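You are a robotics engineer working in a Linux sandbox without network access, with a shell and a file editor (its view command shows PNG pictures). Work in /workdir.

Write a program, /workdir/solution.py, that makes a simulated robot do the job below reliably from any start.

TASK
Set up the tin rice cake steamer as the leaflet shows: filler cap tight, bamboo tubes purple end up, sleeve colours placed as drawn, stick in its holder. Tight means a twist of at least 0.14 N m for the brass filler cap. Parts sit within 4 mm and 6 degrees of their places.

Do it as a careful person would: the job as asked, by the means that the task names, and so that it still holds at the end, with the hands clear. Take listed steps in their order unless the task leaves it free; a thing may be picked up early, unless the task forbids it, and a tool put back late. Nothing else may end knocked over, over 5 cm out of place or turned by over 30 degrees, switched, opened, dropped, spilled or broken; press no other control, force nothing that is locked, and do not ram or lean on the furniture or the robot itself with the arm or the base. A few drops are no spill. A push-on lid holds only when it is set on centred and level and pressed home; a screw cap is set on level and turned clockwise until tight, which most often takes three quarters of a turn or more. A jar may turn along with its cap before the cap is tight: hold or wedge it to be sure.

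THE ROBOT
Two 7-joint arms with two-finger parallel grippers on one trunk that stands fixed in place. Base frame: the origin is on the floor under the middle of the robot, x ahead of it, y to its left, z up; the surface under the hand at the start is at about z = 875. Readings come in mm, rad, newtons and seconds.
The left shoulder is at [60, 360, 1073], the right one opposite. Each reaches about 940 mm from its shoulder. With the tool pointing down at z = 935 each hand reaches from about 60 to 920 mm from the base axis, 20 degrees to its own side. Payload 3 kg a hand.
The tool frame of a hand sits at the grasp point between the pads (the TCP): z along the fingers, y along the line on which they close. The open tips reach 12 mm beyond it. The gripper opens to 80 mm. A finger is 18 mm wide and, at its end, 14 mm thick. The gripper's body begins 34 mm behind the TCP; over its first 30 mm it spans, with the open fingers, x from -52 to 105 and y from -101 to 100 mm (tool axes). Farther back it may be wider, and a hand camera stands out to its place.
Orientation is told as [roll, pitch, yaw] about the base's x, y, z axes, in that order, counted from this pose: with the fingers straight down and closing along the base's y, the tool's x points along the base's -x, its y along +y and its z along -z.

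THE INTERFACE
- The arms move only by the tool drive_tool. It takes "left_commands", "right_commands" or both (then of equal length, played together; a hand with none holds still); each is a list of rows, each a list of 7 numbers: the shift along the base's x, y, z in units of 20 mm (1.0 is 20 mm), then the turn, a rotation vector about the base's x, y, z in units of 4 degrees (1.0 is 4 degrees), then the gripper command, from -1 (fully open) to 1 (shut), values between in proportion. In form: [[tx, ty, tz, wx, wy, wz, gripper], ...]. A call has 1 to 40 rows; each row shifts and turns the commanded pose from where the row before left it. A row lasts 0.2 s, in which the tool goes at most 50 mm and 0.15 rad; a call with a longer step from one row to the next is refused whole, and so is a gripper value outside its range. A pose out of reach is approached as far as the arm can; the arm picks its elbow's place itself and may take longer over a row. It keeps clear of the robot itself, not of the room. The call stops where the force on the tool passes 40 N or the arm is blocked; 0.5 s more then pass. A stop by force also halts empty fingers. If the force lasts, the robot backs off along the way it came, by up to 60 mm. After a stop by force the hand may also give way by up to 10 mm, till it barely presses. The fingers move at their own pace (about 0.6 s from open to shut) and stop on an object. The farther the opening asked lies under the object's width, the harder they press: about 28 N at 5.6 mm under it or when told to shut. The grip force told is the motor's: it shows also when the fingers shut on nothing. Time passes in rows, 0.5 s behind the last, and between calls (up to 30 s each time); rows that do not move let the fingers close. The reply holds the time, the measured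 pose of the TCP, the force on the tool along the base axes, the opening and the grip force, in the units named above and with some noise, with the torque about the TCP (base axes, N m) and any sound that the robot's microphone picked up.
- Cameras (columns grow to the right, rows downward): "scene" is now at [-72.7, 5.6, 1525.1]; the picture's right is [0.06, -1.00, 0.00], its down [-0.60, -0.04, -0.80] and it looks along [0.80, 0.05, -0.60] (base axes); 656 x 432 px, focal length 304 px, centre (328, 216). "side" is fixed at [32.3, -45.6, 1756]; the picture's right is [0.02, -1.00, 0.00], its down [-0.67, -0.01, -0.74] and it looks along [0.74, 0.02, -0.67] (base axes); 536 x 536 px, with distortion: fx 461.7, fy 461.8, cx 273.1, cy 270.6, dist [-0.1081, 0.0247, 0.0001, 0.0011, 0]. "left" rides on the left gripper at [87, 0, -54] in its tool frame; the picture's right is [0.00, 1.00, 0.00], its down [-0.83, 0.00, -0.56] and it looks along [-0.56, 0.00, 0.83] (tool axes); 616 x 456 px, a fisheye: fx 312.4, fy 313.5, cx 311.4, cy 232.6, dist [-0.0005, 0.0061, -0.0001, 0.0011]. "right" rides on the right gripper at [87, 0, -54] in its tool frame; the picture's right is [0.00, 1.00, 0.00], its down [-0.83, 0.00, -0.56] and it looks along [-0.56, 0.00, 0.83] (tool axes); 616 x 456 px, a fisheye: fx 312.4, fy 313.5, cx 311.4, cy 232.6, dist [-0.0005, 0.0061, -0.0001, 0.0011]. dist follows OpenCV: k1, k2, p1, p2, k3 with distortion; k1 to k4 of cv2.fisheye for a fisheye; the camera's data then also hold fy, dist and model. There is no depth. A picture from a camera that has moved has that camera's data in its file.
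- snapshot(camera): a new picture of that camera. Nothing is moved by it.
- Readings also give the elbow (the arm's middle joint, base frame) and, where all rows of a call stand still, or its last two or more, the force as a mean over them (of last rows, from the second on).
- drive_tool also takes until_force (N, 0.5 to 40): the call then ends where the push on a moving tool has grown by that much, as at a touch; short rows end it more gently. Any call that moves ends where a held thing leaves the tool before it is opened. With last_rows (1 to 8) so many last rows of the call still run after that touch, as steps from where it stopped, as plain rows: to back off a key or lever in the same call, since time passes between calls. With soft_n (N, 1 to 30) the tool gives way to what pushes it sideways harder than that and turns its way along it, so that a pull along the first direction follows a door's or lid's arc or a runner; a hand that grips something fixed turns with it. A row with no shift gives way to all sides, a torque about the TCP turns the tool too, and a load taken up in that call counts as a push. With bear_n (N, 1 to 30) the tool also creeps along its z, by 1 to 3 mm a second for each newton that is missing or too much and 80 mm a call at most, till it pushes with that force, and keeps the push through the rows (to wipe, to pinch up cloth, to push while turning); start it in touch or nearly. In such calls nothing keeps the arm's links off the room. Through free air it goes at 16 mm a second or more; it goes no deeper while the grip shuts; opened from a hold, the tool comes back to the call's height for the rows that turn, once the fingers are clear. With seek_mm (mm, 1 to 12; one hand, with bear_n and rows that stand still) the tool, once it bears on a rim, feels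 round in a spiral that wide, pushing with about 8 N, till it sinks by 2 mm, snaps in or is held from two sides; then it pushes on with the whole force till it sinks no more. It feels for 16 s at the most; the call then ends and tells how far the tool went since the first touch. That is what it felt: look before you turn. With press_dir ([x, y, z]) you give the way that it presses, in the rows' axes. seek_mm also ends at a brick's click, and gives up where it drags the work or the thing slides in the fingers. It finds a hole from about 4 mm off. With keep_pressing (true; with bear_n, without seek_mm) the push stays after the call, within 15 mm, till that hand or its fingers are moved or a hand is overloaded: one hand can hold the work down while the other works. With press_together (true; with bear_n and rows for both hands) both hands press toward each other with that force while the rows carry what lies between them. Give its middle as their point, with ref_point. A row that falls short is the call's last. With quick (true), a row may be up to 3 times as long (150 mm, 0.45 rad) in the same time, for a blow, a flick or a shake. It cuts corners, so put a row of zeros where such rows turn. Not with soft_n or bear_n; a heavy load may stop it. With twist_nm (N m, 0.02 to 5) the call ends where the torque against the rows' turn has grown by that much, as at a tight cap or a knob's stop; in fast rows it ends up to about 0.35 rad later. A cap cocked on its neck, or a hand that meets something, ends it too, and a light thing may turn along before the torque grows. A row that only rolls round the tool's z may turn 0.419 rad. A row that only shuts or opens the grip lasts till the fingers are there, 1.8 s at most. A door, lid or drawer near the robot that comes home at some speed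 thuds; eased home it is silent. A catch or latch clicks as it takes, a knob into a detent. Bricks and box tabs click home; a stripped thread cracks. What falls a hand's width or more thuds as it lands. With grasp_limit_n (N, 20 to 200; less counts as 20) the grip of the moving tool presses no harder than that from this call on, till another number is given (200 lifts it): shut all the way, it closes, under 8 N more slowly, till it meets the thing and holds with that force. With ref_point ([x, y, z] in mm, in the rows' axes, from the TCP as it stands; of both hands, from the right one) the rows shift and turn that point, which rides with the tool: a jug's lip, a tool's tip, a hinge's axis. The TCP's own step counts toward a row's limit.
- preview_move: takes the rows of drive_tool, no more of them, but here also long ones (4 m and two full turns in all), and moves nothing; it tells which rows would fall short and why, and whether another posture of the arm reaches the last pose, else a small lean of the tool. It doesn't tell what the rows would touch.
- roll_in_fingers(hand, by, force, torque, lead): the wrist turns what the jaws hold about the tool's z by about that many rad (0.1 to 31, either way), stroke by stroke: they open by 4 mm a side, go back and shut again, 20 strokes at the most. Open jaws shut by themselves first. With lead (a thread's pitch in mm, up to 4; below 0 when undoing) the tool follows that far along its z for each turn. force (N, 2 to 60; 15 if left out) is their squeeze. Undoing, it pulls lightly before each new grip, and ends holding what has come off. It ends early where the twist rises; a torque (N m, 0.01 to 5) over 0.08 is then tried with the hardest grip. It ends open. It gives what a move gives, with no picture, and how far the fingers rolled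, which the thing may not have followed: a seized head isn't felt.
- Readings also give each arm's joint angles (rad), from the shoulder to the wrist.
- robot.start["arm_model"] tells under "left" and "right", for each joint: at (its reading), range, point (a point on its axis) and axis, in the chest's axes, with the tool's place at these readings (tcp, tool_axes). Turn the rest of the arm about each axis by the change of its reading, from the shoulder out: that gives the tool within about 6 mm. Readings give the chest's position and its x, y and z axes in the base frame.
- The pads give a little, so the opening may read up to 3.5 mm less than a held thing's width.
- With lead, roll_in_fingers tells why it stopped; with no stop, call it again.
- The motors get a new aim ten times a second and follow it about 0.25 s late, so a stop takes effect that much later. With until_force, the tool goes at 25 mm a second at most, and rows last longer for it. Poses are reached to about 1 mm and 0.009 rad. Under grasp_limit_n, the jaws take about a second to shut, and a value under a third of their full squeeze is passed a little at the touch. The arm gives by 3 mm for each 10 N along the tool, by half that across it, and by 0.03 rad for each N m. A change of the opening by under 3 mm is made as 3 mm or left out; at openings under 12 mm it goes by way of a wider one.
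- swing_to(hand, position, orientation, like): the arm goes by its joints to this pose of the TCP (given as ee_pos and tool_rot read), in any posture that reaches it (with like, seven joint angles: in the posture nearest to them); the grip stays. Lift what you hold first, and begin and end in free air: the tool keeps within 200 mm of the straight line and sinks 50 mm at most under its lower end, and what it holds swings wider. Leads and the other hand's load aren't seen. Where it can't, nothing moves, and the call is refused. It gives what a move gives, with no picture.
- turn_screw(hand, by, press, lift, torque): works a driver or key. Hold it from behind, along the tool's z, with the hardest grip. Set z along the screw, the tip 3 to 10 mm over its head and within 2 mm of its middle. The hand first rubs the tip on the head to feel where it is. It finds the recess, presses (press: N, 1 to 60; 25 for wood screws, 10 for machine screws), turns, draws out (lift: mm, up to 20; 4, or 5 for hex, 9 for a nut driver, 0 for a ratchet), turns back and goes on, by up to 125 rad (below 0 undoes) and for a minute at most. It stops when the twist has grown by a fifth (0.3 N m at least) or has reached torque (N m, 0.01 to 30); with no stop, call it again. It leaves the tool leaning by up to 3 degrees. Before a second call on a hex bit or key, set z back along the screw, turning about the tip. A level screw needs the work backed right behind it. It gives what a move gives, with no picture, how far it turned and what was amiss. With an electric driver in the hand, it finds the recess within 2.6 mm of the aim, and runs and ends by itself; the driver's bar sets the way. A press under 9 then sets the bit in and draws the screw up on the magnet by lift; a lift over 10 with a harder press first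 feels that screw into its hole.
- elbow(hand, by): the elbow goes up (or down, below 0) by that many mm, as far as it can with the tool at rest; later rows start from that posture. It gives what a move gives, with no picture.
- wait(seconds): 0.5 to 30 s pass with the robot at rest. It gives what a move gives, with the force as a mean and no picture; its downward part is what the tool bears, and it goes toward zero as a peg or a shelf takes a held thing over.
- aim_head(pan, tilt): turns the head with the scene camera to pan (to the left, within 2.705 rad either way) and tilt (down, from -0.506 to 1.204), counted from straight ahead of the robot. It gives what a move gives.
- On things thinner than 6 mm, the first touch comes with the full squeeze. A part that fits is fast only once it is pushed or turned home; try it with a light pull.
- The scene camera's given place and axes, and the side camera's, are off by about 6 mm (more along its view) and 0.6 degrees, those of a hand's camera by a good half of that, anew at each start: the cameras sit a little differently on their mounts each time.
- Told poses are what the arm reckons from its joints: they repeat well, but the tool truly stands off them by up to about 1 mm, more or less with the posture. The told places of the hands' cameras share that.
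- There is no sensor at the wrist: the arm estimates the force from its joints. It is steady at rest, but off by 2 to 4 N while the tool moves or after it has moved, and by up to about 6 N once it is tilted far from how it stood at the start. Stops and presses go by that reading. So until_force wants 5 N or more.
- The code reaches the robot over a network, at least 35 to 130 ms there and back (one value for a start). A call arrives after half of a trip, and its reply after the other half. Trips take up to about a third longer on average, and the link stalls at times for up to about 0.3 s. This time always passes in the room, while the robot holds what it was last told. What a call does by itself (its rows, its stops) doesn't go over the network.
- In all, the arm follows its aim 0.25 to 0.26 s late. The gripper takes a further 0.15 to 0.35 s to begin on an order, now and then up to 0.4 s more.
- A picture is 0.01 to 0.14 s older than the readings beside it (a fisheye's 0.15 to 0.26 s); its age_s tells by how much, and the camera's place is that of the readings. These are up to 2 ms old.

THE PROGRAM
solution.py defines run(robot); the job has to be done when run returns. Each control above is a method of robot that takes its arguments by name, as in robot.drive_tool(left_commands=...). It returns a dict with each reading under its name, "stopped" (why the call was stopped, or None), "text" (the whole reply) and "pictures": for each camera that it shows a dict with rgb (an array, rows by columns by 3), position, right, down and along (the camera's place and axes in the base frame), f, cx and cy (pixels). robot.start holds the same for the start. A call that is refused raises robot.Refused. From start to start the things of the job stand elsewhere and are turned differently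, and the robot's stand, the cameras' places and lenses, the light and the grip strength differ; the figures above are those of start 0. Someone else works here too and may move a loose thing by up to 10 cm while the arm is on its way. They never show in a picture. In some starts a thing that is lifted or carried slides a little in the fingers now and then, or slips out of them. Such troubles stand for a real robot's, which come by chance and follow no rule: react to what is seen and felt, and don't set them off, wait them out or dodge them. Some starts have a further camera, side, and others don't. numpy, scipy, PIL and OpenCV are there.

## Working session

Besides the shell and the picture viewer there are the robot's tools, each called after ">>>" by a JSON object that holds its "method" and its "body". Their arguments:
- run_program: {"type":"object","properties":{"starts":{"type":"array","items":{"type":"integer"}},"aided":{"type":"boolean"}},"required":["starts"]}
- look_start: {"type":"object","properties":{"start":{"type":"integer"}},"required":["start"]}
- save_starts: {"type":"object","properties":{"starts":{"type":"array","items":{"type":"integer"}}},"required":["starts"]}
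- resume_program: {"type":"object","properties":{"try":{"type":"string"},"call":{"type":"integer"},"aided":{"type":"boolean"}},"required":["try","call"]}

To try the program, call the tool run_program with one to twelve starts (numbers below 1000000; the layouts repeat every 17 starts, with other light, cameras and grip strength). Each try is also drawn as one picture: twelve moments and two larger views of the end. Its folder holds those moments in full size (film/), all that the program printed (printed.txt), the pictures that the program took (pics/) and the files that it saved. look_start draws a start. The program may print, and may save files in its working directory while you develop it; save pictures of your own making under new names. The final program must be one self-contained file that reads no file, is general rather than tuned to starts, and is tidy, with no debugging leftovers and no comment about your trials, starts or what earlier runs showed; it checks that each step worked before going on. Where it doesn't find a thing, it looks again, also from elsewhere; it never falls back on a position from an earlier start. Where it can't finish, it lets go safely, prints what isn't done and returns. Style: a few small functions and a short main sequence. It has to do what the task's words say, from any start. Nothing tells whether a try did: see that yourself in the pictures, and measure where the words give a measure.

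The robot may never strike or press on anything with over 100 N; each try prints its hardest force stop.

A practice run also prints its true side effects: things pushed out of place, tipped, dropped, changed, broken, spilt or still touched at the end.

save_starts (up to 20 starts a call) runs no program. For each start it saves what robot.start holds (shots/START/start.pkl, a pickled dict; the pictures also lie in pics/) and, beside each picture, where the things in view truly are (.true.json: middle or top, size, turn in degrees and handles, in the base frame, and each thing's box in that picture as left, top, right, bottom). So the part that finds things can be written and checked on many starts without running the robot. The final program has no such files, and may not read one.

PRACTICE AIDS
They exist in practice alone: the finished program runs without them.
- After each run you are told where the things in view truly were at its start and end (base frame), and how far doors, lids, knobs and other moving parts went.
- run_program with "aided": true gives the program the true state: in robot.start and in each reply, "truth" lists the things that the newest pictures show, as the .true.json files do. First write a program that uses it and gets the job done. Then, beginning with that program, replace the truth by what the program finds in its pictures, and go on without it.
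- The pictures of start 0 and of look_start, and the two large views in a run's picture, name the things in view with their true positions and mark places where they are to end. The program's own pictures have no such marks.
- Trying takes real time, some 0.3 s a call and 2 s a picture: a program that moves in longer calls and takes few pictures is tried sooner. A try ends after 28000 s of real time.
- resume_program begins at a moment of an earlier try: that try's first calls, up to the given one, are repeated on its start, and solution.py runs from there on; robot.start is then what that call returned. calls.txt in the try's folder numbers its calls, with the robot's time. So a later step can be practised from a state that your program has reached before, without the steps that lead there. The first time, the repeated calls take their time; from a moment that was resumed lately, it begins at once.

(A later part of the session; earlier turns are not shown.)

>>> {"method": "run_program", "body": {"starts": [200,201,202,203,204,205,206,207,208,209,210,211], "aided": true}}

```text
start 200: the program ran to its end; ended at 906 s after 511 calls; force stops 0; side effects: none; picture: runs/058_start200/film.png
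truly, at the start (base frame, mm): tin steamer boiler middle [659.0, 211.0, 935.0], turned -91.0 degrees; tin nozzle lid middle [681.0, -65.0, 898.0], turned -52.0 degrees; bamboo tube middle [744.0, -212.0, 956.0], turned -87.0 degrees; cloth grip sleeve middle [643.0, -254.0, 916.0], turned -87.0 degrees; bamboo tube middle [747.0, -268.0, 956.0], turned -87.0 degrees; cloth grip sleeve middle [646.0, -318.0, 916.0], turned -87.0 degrees; bamboo tube middle [750.0, -324.0, 956.0], turned -87.0 degrees; cloth grip sleeve middle [639.0, -190.0, 916.0], turned -87.0 degrees; push stick middle [751.0, -371.0, 969.0], turned -87.0 degrees; brass filler cap middle [652.0, -372.0, 897.0], turned -87.0 degrees; ice block middle [861.0, 138.0, 896.0], turned -180.0 degrees; ice block middle [885.0, 90.0, 896.0], turned -180.0 degrees; ice tub middle [885.0, 115.0, 890.0], turned -180.0 degrees; melamine bowl middle [885.0, 275.0, 903.0], turned -180.0 degrees; ice block middle [909.0, 138.0, 896.0], turned -180.0 degrees; steamer parts tray middle [687.0, -182.0, 892.0], turned -87.0 degrees
truly, at the end (base frame, mm): tin steamer boiler middle [659.0, 211.0, 935.0], turned -91.0 degrees; tin nozzle lid middle [658.0, 211.0, 990.0], turned -91.0 degrees; bamboo tube middle [681.0, 256.0, 1058.0], turned 14.0 degrees; cloth grip sleeve middle [609.0, 212.0, 1042.0], turned -51.0 degrees; bamboo tube middle [678.0, 165.0, 1058.0], turned 20.0 degrees; cloth grip sleeve middle [678.0, 166.0, 1042.0], turned 90.0 degrees; bamboo tube middle [609.0, 212.0, 1058.0], turned 17.0 degrees; cloth grip sleeve middle [681.0, 256.0, 1042.0], turned -127.0 degrees; push stick middle [595.0, 139.0, 986.0], turned -43.0 degrees; brass filler cap middle [714.0, 210.0, 1000.0], turned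 5.0 degrees; steamer leaflet middle [690.0, 550.0, 1008.0], turned -90.0 degrees; steamer parts tray middle [687.0, -182.0, 892.0], turned -87.0 degrees
truly, parts that move: bowl cabinet left drawer slides from 0 (shut) to 328 (open) mm: 0 at the start, 0 to 0 on the way, 0 at the end; bowl cabinet right drawer slides from 0 (shut) to 328 (open) mm: 0 at the start, 0 to 0 on the way, 0 at the end
['put in the yellow sleeve: it is no longer there', 'The steamer is set up.'] The steamer is set up.

start 201: the program ran to its end; ended at 933 s after 513 calls; force stops 0; side effects: none; picture: runs/058_start201/film.png
truly, at the start (base frame, mm): tin steamer boiler middle [761.0, 152.0, 935.0], turned -89.0 degrees; tin nozzle lid middle [732.0, -108.0, 898.0], turned -57.0 degrees; bamboo tube middle [781.0, -261.0, 956.0], turned -92.0 degrees; cloth grip sleeve middle [677.0, -293.0, 916.0], turned -92.0 degrees; bamboo tube middle [779.0, -317.0, 956.0], turned -92.0 degrees; cloth grip sleeve middle [674.0, -357.0, 916.0], turned -92.0 degrees; bamboo tube middle [777.0, -372.0, 956.0], turned -92.0 degrees; cloth grip sleeve middle [679.0, -229.0, 916.0], turned -92.0 degrees; push stick middle [773.0, -419.0, 969.0], turned -92.0 degrees; brass filler cap middle [675.0, -411.0, 897.0], turned -92.0 degrees; ice block middle [911.0, 88.0, 896.0], turned 180.0 degrees
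truly, at the end (base frame, mm): tin steamer boiler middle [761.0, 150.0, 935.0], turned -90.0 degrees; tin nozzle lid middle [761.0, 150.0, 990.0], turned -91.0 degrees; bamboo tube middle [782.0, 195.0, 1058.0], turned 5.0 degrees; cloth grip sleeve middle [710.0, 149.0, 1042.0], turned -60.0 degrees; bamboo tube middle [781.0, 104.0, 1058.0], turned 13.0 degrees; cloth grip sleeve middle [782.0, 103.0, 1042.0], turned -134.0 degrees; bamboo tube middle [711.0, 150.0, 1058.0], turned 16.0 degrees; cloth grip sleeve middle [782.0, 195.0, 1042.0], turned -61.0 degrees; push stick middle [698.0, 77.0, 986.0], turned -53.0 degrees; brass filler cap middle [816.0, 150.0, 1000.0], turned -177.0 degrees; steamer leaflet middle [746.0, 521.0, 1008.0], turned -89.0 degrees; steamer parts tray middle [727.0, -226.0, 892.0], turned -92.0 degrees
truly, parts that move: bowl cabinet left drawer slides from 0 (shut) to 328 (open) mm: 0 at the start, 0 to 0 on the way, 0 at the end; bowl cabinet right drawer slides from 0 (shut) to 328 (open) mm: 0 at the start, 0 to 0 on the way, 0 at the end; ice crusher lid turns from 0 (shut) to 110 (open) degrees: -0 at the start, -0 to -0 on the way, -0 at the end
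['put in the front tube: it slipped out of the fingers', 'The steamer is set up.'] The steamer is set up.

start 202: the program ran to its end; ended at 884 s after 494 calls; force stops 0; side effects: none; picture: runs/058_start202/film.png
truly, at the start (base frame, mm): tin steamer boiler middle [667.0, 196.0, 935.0], turned -94.0 degrees; tin nozzle lid middle [696.0, -56.0, 898.0], turned -54.0 degrees; bamboo tube middle [754.0, -205.0, 956.0], turned -89.0 degrees; cloth grip sleeve middle [652.0, -244.0, 916.0], turned -89.0 degrees; bamboo tube middle [756.0, -261.0, 956.0], turned -89.0 degrees; cloth grip sleeve middle [654.0, -308.0, 916.0], turned -89.0 degrees; bamboo tube middle [757.0, -317.0, 956.0], turned -89.0 degrees; cloth grip sleeve middle [651.0, -180.0, 916.0], turned -89.0 degrees; push stick middle [756.0, -364.0, 969.0], turned -89.0 degrees; brass filler cap middle [658.0, -362.0, 897.0], turned -89.0 degrees; steamer parts tray middle [699.0, -174.0, 892.0], turned -89.0 degrees; ice block middle [861.0, 138.0, 896.0], turned -180.0 degrees; melamine bowl middle [885.0, 275.0, 903.0], turned -180.0 degrees; calamansi middle [849.0, -507.0, 889.0], turned -101.0 degrees; ice block middle [885.0, 90.0, 896.0], turned -180.0 degrees; ice tub middle [885.0, 115.0, 890.0], turned -180.0 degrees
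truly, at the end (base frame, mm): tin steamer boiler middle [668.0, 194.0, 935.0], turned -95.0 degrees; tin nozzle lid middle [668.0, 194.0, 990.0], turned -95.0 degrees; bamboo tube middle [693.0, 238.0, 1058.0], turned 8.0 degrees; cloth grip sleeve middle [618.0, 199.0, 1042.0], turned -58.0 degrees; bamboo tube middle [685.0, 147.0, 1058.0], turned 26.0 degrees; cloth grip sleeve middle [686.0, 146.0, 1042.0], turned -13.0 degrees; bamboo tube middle [618.0, 198.0, 1058.0], turned 23.0 degrees; cloth grip sleeve middle [692.0, 237.0, 1042.0], turned -47.0 degrees; push stick middle [600.0, 126.0, 986.0], turned -46.0 degrees; brass filler cap middle [723.0, 190.0, 1000.0], turned 177.0 degrees; steamer leaflet middle [689.0, 568.0, 1008.0], turned -88.0 degrees; steamer parts tray middle [699.0, -174.0, 892.0], turned -89.0 degrees
truly, parts that move: bowl cabinet left drawer slides from 0 (shut) to 328 (open) mm: 0 at the start, 0 to 0 on the way, 0 at the end; bowl cabinet right drawer slides from 0 (shut) to 328 (open) mm: 0 at the start, 0 to 0 on the way, 0 at the end; ice crusher lid turns from 0 (shut) to 110 (open) degrees: -0 at the start, -0 to -0 on the way, -0 at the end
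['The steamer is set up.'] The steamer is set up.

start 203: the program ran to its end; ended at 926 s after 530 calls; force stops 0; side effects: none; picture: runs/058_start203/film.png
truly, at the start (base frame, mm): tin steamer boiler middle [703.0, 236.0, 935.0], turned -87.0 degrees; tin nozzle lid middle [690.0, -12.0, 898.0], turned -55.0 degrees; bamboo tube middle [745.0, -163.0, 956.0], turned -90.0 degrees; cloth grip sleeve middle [642.0, -199.0, 916.0], turned -90.0 degrees; bamboo tube middle [745.0, -219.0, 956.0], turned -90.0 degrees; cloth grip sleeve middle [642.0, -263.0, 916.0], turned -90.0 degrees; bamboo tube middle [745.0, -275.0, 956.0], turned -90.0 degrees; cloth grip sleeve middle [642.0, -135.0, 916.0], turned -90.0 degrees; push stick middle [743.0, -321.0, 969.0], turned -90.0 degrees; brass filler cap middle [645.0, -317.0, 897.0], turned -90.0 degrees; steamer parts tray middle [690.0, -130.0, 892.0], turned -90.0 degrees; calamansi middle [849.0, -457.0, 889.0], turned -101.0 degrees; ice block middle [861.0, 188.0, 896.0], turned -180.0 degrees; calamansi middle [851.0, -499.0, 888.0], turned 180.0 degrees; drinking glass middle [860.0, -185.0, 918.0], turned -180.0 degrees; ice block middle [885.0, 140.0, 896.0], turned -180.0 degrees
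truly, at the end (base frame, mm): tin steamer boiler middle [701.0, 235.0, 935.0], turned -88.0 degrees; tin nozzle lid middle [700.0, 235.0, 990.0], turned -88.0 degrees; bamboo tube middle [719.0, 281.0, 1058.0], turned 29.0 degrees; cloth grip sleeve middle [650.0, 234.0, 1042.0], turned -64.0 degrees; bamboo tube middle [722.0, 190.0, 1058.0], turned 25.0 degrees; cloth grip sleeve middle [722.0, 191.0, 1042.0], turned -71.0 degrees; bamboo tube middle [650.0, 233.0, 1058.0], turned 22.0 degrees; cloth grip sleeve middle [719.0, 281.0, 1042.0], turned -58.0 degrees; push stick middle [643.0, 161.0, 987.0], turned -52.0 degrees; brass filler cap middle [756.0, 236.0, 1000.0], turned 177.0 degrees; steamer leaflet middle [691.0, 600.0, 1008.0], turned -92.0 degrees; steamer parts tray middle [690.0, -130.0, 892.0], turned -90.0 degrees
truly, parts that move: bowl cabinet left drawer slides from 0 (shut) to 328 (open) mm: 0 at the start, 0 to 0 on the way, 0 at the end; ice crusher lid turns from 0 (shut) to 110 (open) degrees: -0 at the start, -0 to -0 on the way, -0 at the end; bowl cabinet right drawer slides from 0 (shut) to 328 (open) mm: 0 at the start, 0 to 0 on the way, 0 at the end
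['The steamer is set up.'] The steamer is set up.

start 204: the program ran to its end; ended at 1250 s after 737 calls; force stops 0; side effects: none; picture: runs/058_start204/film.png
truly, at the start (base frame, mm): tin steamer boiler middle [735.0, 252.0, 935.0], turned -95.0 degrees; tin nozzle lid middle [743.0, -6.0, 898.0], turned -53.0 degrees; bamboo tube middle [803.0, -155.0, 956.0], turned -88.0 degrees; cloth grip sleeve middle [701.0, -194.0, 916.0], turned -88.0 degrees; bamboo tube middle [805.0, -211.0, 956.0], turned -88.0 degrees; cloth grip sleeve middle [703.0, -258.0, 916.0], turned -88.0 degrees; bamboo tube middle [807.0, -267.0, 956.0], turned -88.0 degrees; cloth grip sleeve middle [699.0, -130.0, 916.0], turned -88.0 degrees; push stick middle [806.0, -313.0, 969.0], turned -88.0 degrees; brass filler cap middle [708.0, -312.0, 897.0], turned -88.0 degrees
truly, at the end (base frame, mm): tin steamer boiler middle [782.0, 299.0, 935.0], turned -96.0 degrees; tin nozzle lid middle [781.0, 300.0, 990.0], turned -96.0 degrees; bamboo tube middle [807.0, 343.0, 1058.0], turned 61.0 degrees; cloth grip sleeve middle [731.0, 305.0, 1042.0], turned -50.0 degrees; bamboo tube middle [797.0, 253.0, 1058.0], turned 9.0 degrees; cloth grip sleeve middle [797.0, 253.0, 1042.0], turned -133.0 degrees; bamboo tube middle [731.0, 305.0, 1058.0], turned 28.0 degrees; cloth grip sleeve middle [807.0, 342.0, 1042.0], turned 76.0 degrees; push stick middle [948.0, -315.0, 881.0], turned -90.0 degrees; brass filler cap middle [837.0, 293.0, 1000.0], turned -11.0 degrees; steamer leaflet middle [733.0, 616.0, 1008.0], turned -90.0 degrees
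truly, parts that move: bowl cabinet left drawer slides from 0 (shut) to 328 (open) mm: 0 at the start, 0 to 0 on the way, 0 at the end; baking cabinet right drawer slides from 0 (shut) to 328 (open) mm: 0 at the start, 0 to 0 on the way, 0 at the end; bowl cabinet right drawer slides from 0 (shut) to 328 (open) mm: 0 at the start, 0 to 0 on the way, 0 at the end; ice crusher lid turns from 0 (shut) to 110 (open) degrees: -0 at the start, -0 to -0 on the way, -0 at the end
['put in the stick: there is no room for the right hand', 'put in the stick: there is no room for the right hand', 'put in the stick: there is no room for the right hand', 'put in the stick: there is no room for the right hand', 'put in the stick: there is no room for the right hand', 'Not done: put in the stick, and all that follows it.'] Not done: put in the stick, and all that follows it.

start 205: the program ran to its end; ended at 915 s after 515 calls; force stops 0; side effects: none; picture: runs/058_start205/film.png
truly, at the start (base frame, mm): tin steamer boiler middle [737.0, 242.0, 935.0], turned -86.0 degrees; tin nozzle lid middle [742.0, -6.0, 898.0], turned -54.0 degrees; bamboo tube middle [801.0, -156.0, 956.0], turned -89.0 degrees; cloth grip sleeve middle [698.0, -195.0, 916.0], turned -89.0 degrees; bamboo tube middle [802.0, -212.0, 956.0], turned -89.0 degrees; cloth grip sleeve middle [700.0, -259.0, 916.0], turned -89.0 degrees; bamboo tube middle [803.0, -268.0, 956.0], turned -89.0 degrees; cloth grip sleeve middle [697.0, -131.0, 916.0], turned -89.0 degrees; push stick middle [802.0, -314.0, 969.0], turned -89.0 degrees; brass filler cap middle [704.0, -312.0, 897.0], turned -89.0 degrees; ice block middle [911.0, 188.0, 896.0], turned -180.0 degrees; steamer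 leaflet middle [727.0, 605.0, 1008.0], turned -91.0 degrees; melamine bowl middle [935.0, 325.0, 903.0], turned -180.0 degrees; ice block middle [935.0, 140.0, 896.0], turned -180.0 degrees; ice tub middle [935.0, 165.0, 890.0], turned -180.0 degrees
truly, at the end (base frame, mm): tin steamer boiler middle [738.0, 240.0, 935.0], turned -87.0 degrees; tin nozzle lid middle [738.0, 241.0, 990.0], turned -87.0 degrees; bamboo tube middle [756.0, 288.0, 1058.0], turned 23.0 degrees; cloth grip sleeve middle [687.0, 237.0, 1042.0], turned -37.0 degrees; bamboo tube middle [761.0, 197.0, 1058.0], turned 24.0 degrees; cloth grip sleeve middle [761.0, 197.0, 1042.0], turned -53.0 degrees; bamboo tube middle [687.0, 238.0, 1058.0], turned 21.0 degrees; cloth grip sleeve middle [756.0, 287.0, 1042.0], turned -27.0 degrees; push stick middle [683.0, 165.0, 987.0], turned -52.0 degrees; brass filler cap middle [793.0, 243.0, 1000.0], turned 159.0 degrees; steamer leaflet middle [727.0, 605.0, 1008.0], turned -91.0 degrees
truly, parts that move: bowl cabinet left drawer slides from 0 (shut) to 328 (open) mm: 0 at the start, 0 to 0 on the way, 0 at the end; baking cabinet right drawer slides from 0 (shut) to 328 (open) mm: 0 at the start, 0 to 0 on the way, 0 at the end; bowl cabinet right drawer slides from 0 (shut) to 328 (open) mm: 0 at the start, 0 to 0 on the way, 0 at the end; ice crusher lid turns from 0 (shut) to 110 (open) degrees: -0 at the start, -0 to -0 on the way, -0 at the end
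['put in the left tube: it slipped out of the fingers', 'The steamer is set up.'] The steamer is set up.

start 206: the program ran to its end; ended at 873 s after 494 calls; force stops 0; side effects: none; picture: runs/058_start206/film.png
truly, at the start (base frame, mm): tin steamer boiler middle [662.0, 239.0, 935.0], turned -90.0 degrees; tin nozzle lid middle [688.0, -8.0, 898.0], turned -53.0 degrees; bamboo tube middle [748.0, -157.0, 956.0], turned -88.0 degrees; cloth grip sleeve middle [646.0, -196.0, 916.0], turned -88.0 degrees; bamboo tube middle [750.0, -213.0, 956.0], turned -88.0 degrees; cloth grip sleeve middle [648.0, -260.0, 916.0], turned -88.0 degrees; bamboo tube middle [752.0, -269.0, 956.0], turned -88.0 degrees; cloth grip sleeve middle [644.0, -132.0, 916.0], turned -88.0 degrees; push stick middle [752.0, -315.0, 969.0], turned -88.0 degrees; brass filler cap middle [653.0, -314.0, 897.0], turned -88.0 degrees; ice block middle [861.0, 188.0, 896.0], turned 180.0 degrees; ice block middle [885.0, 140.0, 896.0], turned 180.0 degrees; ice tub middle [885.0, 165.0, 890.0], turned 180.0 degrees; ice block middle [909.0, 188.0, 896.0], turned 180.0 degrees; melamine bowl middle [885.0, 325.0, 903.0], turned 180.0 degrees; steamer parts tray middle [692.0, -126.0, 892.0], turned -88.0 degrees
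truly, at the end (base frame, mm): tin steamer boiler middle [662.0, 239.0, 935.0], turned -92.0 degrees; tin nozzle lid middle [662.0, 240.0, 990.0], turned -92.0 degrees; bamboo tube middle [684.0, 284.0, 1058.0], turned 10.0 degrees; cloth grip sleeve middle [612.0, 241.0, 1042.0], turned -45.0 degrees; bamboo tube middle [682.0, 194.0, 1058.0], turned 27.0 degrees; cloth grip sleeve middle [682.0, 194.0, 1042.0], turned -61.0 degrees; bamboo tube middle [612.0, 241.0, 1058.0], turned 24.0 degrees; cloth grip sleeve middle [684.0, 284.0, 1042.0], turned -45.0 degrees; push stick middle [598.0, 168.0, 986.0], turned -47.0 degrees; brass filler cap middle [717.0, 238.0, 1000.0], turned -173.0 degrees; steamer leaflet middle [682.0, 609.0, 1008.0], turned -93.0 degrees; steamer parts tray middle [692.0, -126.0, 892.0], turned -88.0 degrees
truly, parts that move: bowl cabinet left drawer slides from 0 (shut) to 328 (open) mm: 0 at the start, 0 to 0 on the way, 0 at the end; baking cabinet right drawer slides from 0 (shut) to 328 (open) mm: 0 at the start, 0 to 0 on the way, 0 at the end; bowl cabinet right drawer slides from 0 (shut) to 328 (open) mm: 0 at the start, 0 to 0 on the way, 0 at the end; ice crusher lid turns from 0 (shut) to 110 (open) degrees: -0 at the start, -0 to -0 on the way, -0 at the end
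['The steamer is set up.'] The steamer is set up.

start 207: the program ran to its end; ended at 973 s after 548 calls; force stops 0; side effects: none; picture: runs/058_start207/film.png
truly, at the start (base frame, mm): tin steamer boiler middle [738.0, 192.0, 935.0], turned -85.0 degrees; tin nozzle lid middle [740.0, -62.0, 898.0], turned -55.0 degrees; bamboo tube middle [795.0, -213.0, 956.0], turned -90.0 degrees; cloth grip sleeve middle [692.0, -249.0, 916.0], turned -90.0 degrees; bamboo tube middle [795.0, -269.0, 956.0], turned -90.0 degrees; cloth grip sleeve middle [692.0, -313.0, 916.0], turned -90.0 degrees; bamboo tube middle [795.0, -325.0, 956.0], turned -90.0 degrees; cloth grip sleeve middle [692.0, -185.0, 916.0], turned -90.0 degrees; push stick middle [793.0, -372.0, 969.0], turned -90.0 degrees; brass filler cap middle [695.0, -367.0, 897.0], turned -90.0 degrees; ice block middle [911.0, 138.0, 896.0], turned 180.0 degrees; ice block middle [935.0, 90.0, 896.0], turned 180.0 degrees; steamer parts tray middle [740.0, -180.0, 892.0], turned -90.0 degrees; ice tub middle [935.0, 115.0, 890.0], turned 180.0 degrees; ice block middle [959.0, 138.0, 896.0], turned 180.0 degrees; melamine bowl middle [935.0, 275.0, 903.0], turned 180.0 degrees
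truly, at the end (base frame, mm): tin steamer boiler middle [737.0, 190.0, 935.0], turned -87.0 degrees; tin nozzle lid middle [737.0, 189.0, 990.0], turned -87.0 degrees; bamboo tube middle [756.0, 235.0, 1058.0], turned 5.0 degrees; cloth grip sleeve middle [687.0, 187.0, 1042.0], turned -56.0 degrees; bamboo tube middle [761.0, 145.0, 1058.0], turned 23.0 degrees; cloth grip sleeve middle [762.0, 145.0, 1042.0], turned -144.0 degrees; bamboo tube middle [688.0, 187.0, 1058.0], turned 19.0 degrees; cloth grip sleeve middle [756.0, 235.0, 1042.0], turned -57.0 degrees; push stick middle [680.0, 113.0, 986.0], turned -51.0 degrees; brass filler cap middle [792.0, 193.0, 1000.0], turned 174.0 degrees; steamer leaflet middle [744.0, 567.0, 1008.0], turned -92.0 degrees; steamer parts tray middle [740.0, -180.0, 892.0], turned -90.0 degrees
truly, parts that move: bowl cabinet left drawer slides from 0 (shut) to 328 (open) mm: 0 at the start, 0 to 0 on the way, 0 at the end; mould plunger slides from 0 (shut) to 12 (open) mm: -0 at the start, -0 to -0 on the way, -0 at the end; baking cabinet right drawer slides from 0 (shut) to 328 (open) mm: 0 at the start, 0 to 0 on the way, 0 at the end; bowl cabinet right drawer slides from 0 (shut) to 328 (open) mm: 0 at the start, 0 to 0 on the way, 0 at the end; ice crusher lid turns from 0 (shut) to 110 (open) degrees: -0 at the start, -0 to -0 on the way, -0 at the end
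['put in the red sleeve: it is no longer there', 'The steamer is set up.'] The steamer is set up.

start 208: the program ran to its end; ended at 1005 s after 549 calls; force stops 0; side effects: none; picture: runs/058_start208/film.png
truly, at the start (base frame, mm): tin steamer boiler middle [670.0, 188.0, 935.0], turned -83.0 degrees; tin nozzle lid middle [688.0, -63.0, 898.0], turned -58.0 degrees; bamboo tube middle [736.0, -216.0, 956.0], turned -93.0 degrees; cloth grip sleeve middle [631.0, -247.0, 916.0], turned -93.0 degrees; bamboo tube middle [733.0, -272.0, 956.0], turned -93.0 degrees; cloth grip sleeve middle [628.0, -311.0, 916.0], turned -93.0 degrees; bamboo tube middle [730.0, -328.0, 956.0], turned -93.0 degrees; cloth grip sleeve middle [634.0, -183.0, 916.0], turned -93.0 degrees; push stick middle [726.0, -374.0, 969.0], turned -93.0 degrees; brass filler cap middle [628.0, -365.0, 897.0], turned -93.0 degrees; steamer parts tray middle [682.0, -181.0, 892.0], turned -93.0 degrees; ice block middle [861.0, 138.0, 896.0], turned -180.0 degrees
truly, at the end (base frame, mm): tin steamer boiler middle [672.0, 187.0, 935.0], turned -84.0 degrees; tin nozzle lid middle [672.0, 186.0, 990.0], turned -84.0 degrees; bamboo tube middle [688.0, 233.0, 1058.0], turned 5.0 degrees; cloth grip sleeve middle [623.0, 180.0, 1042.0], turned -61.0 degrees; bamboo tube middle [699.0, 143.0, 1058.0], turned -27.0 degrees; cloth grip sleeve middle [699.0, 144.0, 1042.0], turned -53.0 degrees; bamboo tube middle [623.0, 181.0, 1058.0], turned 18.0 degrees; cloth grip sleeve middle [688.0, 233.0, 1042.0], turned -30.0 degrees; push stick middle [620.0, 109.0, 987.0], turned -52.0 degrees; brass filler cap middle [726.0, 193.0, 1000.0], turned -155.0 degrees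; steamer leaflet middle [678.0, 578.0, 1008.0], turned -87.0 degrees; steamer parts tray middle [682.0, -181.0, 892.0], turned -93.0 degrees
truly, parts that move: bowl cabinet left drawer slides from 0 (shut) to 328 (open) mm: 0 at the start, 0 to 0 on the way, 0 at the end; bowl cabinet right drawer slides from 0 (shut) to 328 (open) mm: 0 at the start, 0 to 0 on the way, 0 at the end
['put in the blue sleeve: it slipped out of the fingers', 'put in the red sleeve: it slipped out of the fingers', 'The steamer is set up.'] The steamer is set up.

start 209: the program ran to its end; ended at 927 s after 527 calls; force stops 0; side effects: none; picture: runs/058_start209/film.png
truly, at the start (base frame, mm): tin steamer boiler middle [696.0, 241.0, 935.0], turned -87.0 degrees; tin nozzle lid middle [698.0, -4.0, 898.0], turned -59.0 degrees; bamboo tube middle [741.0, -159.0, 956.0], turned -94.0 degrees; cloth grip sleeve middle [636.0, -187.0, 916.0], turned -94.0 degrees; bamboo tube middle [737.0, -215.0, 956.0], turned -94.0 degrees; cloth grip sleeve middle [631.0, -250.0, 916.0], turned -94.0 degrees; bamboo tube middle [732.0, -270.0, 956.0], turned -94.0 degrees; cloth grip sleeve middle [640.0, -123.0, 916.0], turned -94.0 degrees; push stick middle [727.0, -316.0, 969.0], turned -94.0 degrees; brass filler cap middle [629.0, -304.0, 897.0], turned -94.0 degrees; steamer parts tray middle [689.0, -122.0, 892.0], turned -94.0 degrees; ice block middle [861.0, 188.0, 896.0], turned -180.0 degrees; ice block middle [885.0, 140.0, 896.0], turned -180.0 degrees; ice tub middle [885.0, 165.0, 890.0], turned -180.0 degrees; ice block middle [909.0, 188.0, 896.0], turned -180.0 degrees
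truly, at the end (base frame, mm): tin steamer boiler middle [695.0, 239.0, 935.0], turned -88.0 degrees; tin nozzle lid middle [695.0, 238.0, 990.0], turned -88.0 degrees; bamboo tube middle [716.0, 284.0, 1058.0], turned 13.0 degrees; cloth grip sleeve middle [645.0, 236.0, 1042.0], turned -42.0 degrees; bamboo tube middle [717.0, 193.0, 1058.0], turned 31.0 degrees; cloth grip sleeve middle [717.0, 192.0, 1042.0], turned -51.0 degrees; bamboo tube middle [645.0, 237.0, 1058.0], turned 27.0 degrees; cloth grip sleeve middle [715.0, 285.0, 1042.0], turned -23.0 degrees; push stick middle [638.0, 164.0, 987.0], turned -56.0 degrees; brass filler cap middle [750.0, 240.0, 1000.0], turned -170.0 degrees; steamer leaflet middle [683.0, 603.0, 1008.0], turned -87.0 degrees; steamer parts tray middle [689.0, -121.0, 892.0], turned -94.0 degrees
truly, parts that move: bowl cabinet left drawer slides from 0 (shut) to 328 (open) mm: 0 at the start, 0 to 0 on the way, 0 at the end; ice crusher lid turns from 0 (shut) to 110 (open) degrees: -0 at the start, -0 to -0 on the way, -0 at the end; bowl cabinet right drawer slides from 0 (shut) to 328 (open) mm: 0 at the start, 0 to 0 on the way, 0 at the end
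['The steamer is set up.'] The steamer is set up.

start 210: the program ran to its end; ended at 876 s after 493 calls; force stops 0; side effects: none; picture: runs/058_start210/film.png
truly, at the start (base frame, mm): tin steamer boiler middle [657.0, 251.0, 935.0], turned -91.0 degrees; tin nozzle lid middle [698.0, -5.0, 898.0], turned -59.0 degrees; bamboo tube middle [743.0, -159.0, 956.0], turned -94.0 degrees; cloth grip sleeve middle [637.0, -188.0, 916.0], turned -94.0 degrees; bamboo tube middle [739.0, -215.0, 956.0], turned -94.0 degrees; cloth grip sleeve middle [633.0, -252.0, 916.0], turned -94.0 degrees; bamboo tube middle [735.0, -271.0, 956.0], turned -94.0 degrees; cloth grip sleeve middle [642.0, -124.0, 916.0], turned -94.0 degrees; push stick middle [730.0, -317.0, 969.0], turned -94.0 degrees; brass filler cap middle [632.0, -306.0, 897.0], turned -94.0 degrees; ice block middle [861.0, 188.0, 896.0], turned 180.0 degrees; ice block middle [885.0, 140.0, 896.0], turned 180.0 degrees; ice tub middle [885.0, 165.0, 890.0], turned 180.0 degrees; ice block middle [909.0, 188.0, 896.0], turned 180.0 degrees; steamer parts tray middle [690.0, -122.0, 892.0], turned -94.0 degrees; melamine bowl middle [885.0, 325.0, 903.0], turned 180.0 degrees
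truly, at the end (base frame, mm): tin steamer boiler middle [658.0, 250.0, 935.0], turned -93.0 degrees; tin nozzle lid middle [657.0, 250.0, 990.0], turned -92.0 degrees; bamboo tube middle [679.0, 294.0, 1058.0], turned 14.0 degrees; cloth grip sleeve middle [606.0, 251.0, 1042.0], turned -60.0 degrees; bamboo tube middle [676.0, 204.0, 1058.0], turned 20.0 degrees; cloth grip sleeve middle [676.0, 204.0, 1042.0], turned -9.0 degrees; bamboo tube middle [606.0, 251.0, 1058.0], turned 18.0 degrees; cloth grip sleeve middle [679.0, 294.0, 1042.0], turned -42.0 degrees; push stick middle [594.0, 180.0, 987.0], turned -53.0 degrees; brass filler cap middle [713.0, 248.0, 1000.0], turned 170.0 degrees; steamer leaflet middle [674.0, 617.0, 1008.0], turned -92.0 degrees; steamer parts tray middle [690.0, -122.0, 892.0], turned -94.0 degrees
truly, parts that move: bowl cabinet left drawer slides from 0 (shut) to 328 (open) mm: 0 at the start, 0 to 0 on the way, 0 at the end; baking cabinet right drawer slides from 0 (shut) to 328 (open) mm: 0 at the start, 0 to 0 on the way, 0 at the end; bowl cabinet right drawer slides from 0 (shut) to 328 (open) mm: 0 at the start, 0 to 0 on the way, 0 at the end; ice crusher lid turns from 0 (shut) to 110 (open) degrees: -0 at the start, -0 to -0 on the way, -0 at the end
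['The steamer is set up.'] The steamer is set up.

start 211: the program ran to its end; ended at 857 s after 487 calls; force stops 0; side effects: none; picture: runs/058_start211/film.png
truly, at the start (base frame, mm): tin steamer boiler middle [686.0, 253.0, 935.0], turned -96.0 degrees; tin nozzle lid middle [683.0, -9.0, 898.0], turned -57.0 degrees; bamboo tube middle [733.0, -161.0, 956.0], turned -92.0 degrees; cloth grip sleeve middle [629.0, -194.0, 916.0], turned -92.0 degrees; bamboo tube middle [732.0, -217.0, 956.0], turned -92.0 degrees; cloth grip sleeve middle [627.0, -258.0, 916.0], turned -92.0 degrees; bamboo tube middle [730.0, -273.0, 956.0], turned -92.0 degrees; cloth grip sleeve middle [631.0, -130.0, 916.0], turned -92.0 degrees; push stick middle [727.0, -319.0, 969.0], turned -92.0 degrees; brass filler cap middle [629.0, -312.0, 897.0], turned -92.0 degrees; steamer parts tray middle [679.0, -126.0, 892.0], turned -92.0 degrees
truly, at the end (base frame, mm): tin steamer boiler middle [686.0, 251.0, 935.0], turned -96.0 degrees; tin nozzle lid middle [685.0, 250.0, 990.0], turned -95.0 degrees; bamboo tube middle [709.0, 293.0, 1058.0], turned 18.0 degrees; cloth grip sleeve middle [635.0, 255.0, 1042.0], turned -56.0 degrees; bamboo tube middle [702.0, 203.0, 1058.0], turned 15.0 degrees; cloth grip sleeve middle [702.0, 204.0, 1042.0], turned -5.0 degrees; bamboo tube middle [635.0, 255.0, 1058.0], turned 22.0 degrees; cloth grip sleeve middle [710.0, 293.0, 1042.0], turned -59.0 degrees; push stick middle [617.0, 183.0, 986.0], turned -52.0 degrees; brass filler cap middle [741.0, 245.0, 1000.0], turned 166.0 degrees; steamer leaflet middle [676.0, 608.0, 1008.0], turned -87.0 degrees; steamer parts tray middle [679.0, -127.0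, 892.0], turned -92.0 degrees
truly, parts that move: bowl cabinet left drawer slides from 0 (shut) to 328 (open) mm: 0 at the start, 0 to 0 on the way, 0 at the end; bowl cabinet right drawer slides from 0 (shut) to 328 (open) mm: 0 at the start, 0 to 0 on the way, 0 at the end; ice crusher lid turns from 0 (shut) to 110 (open) degrees: -0 at the start, -0 to -0 on the way, -0 at the end
['The steamer is set up.'] The steamer is set up.
```

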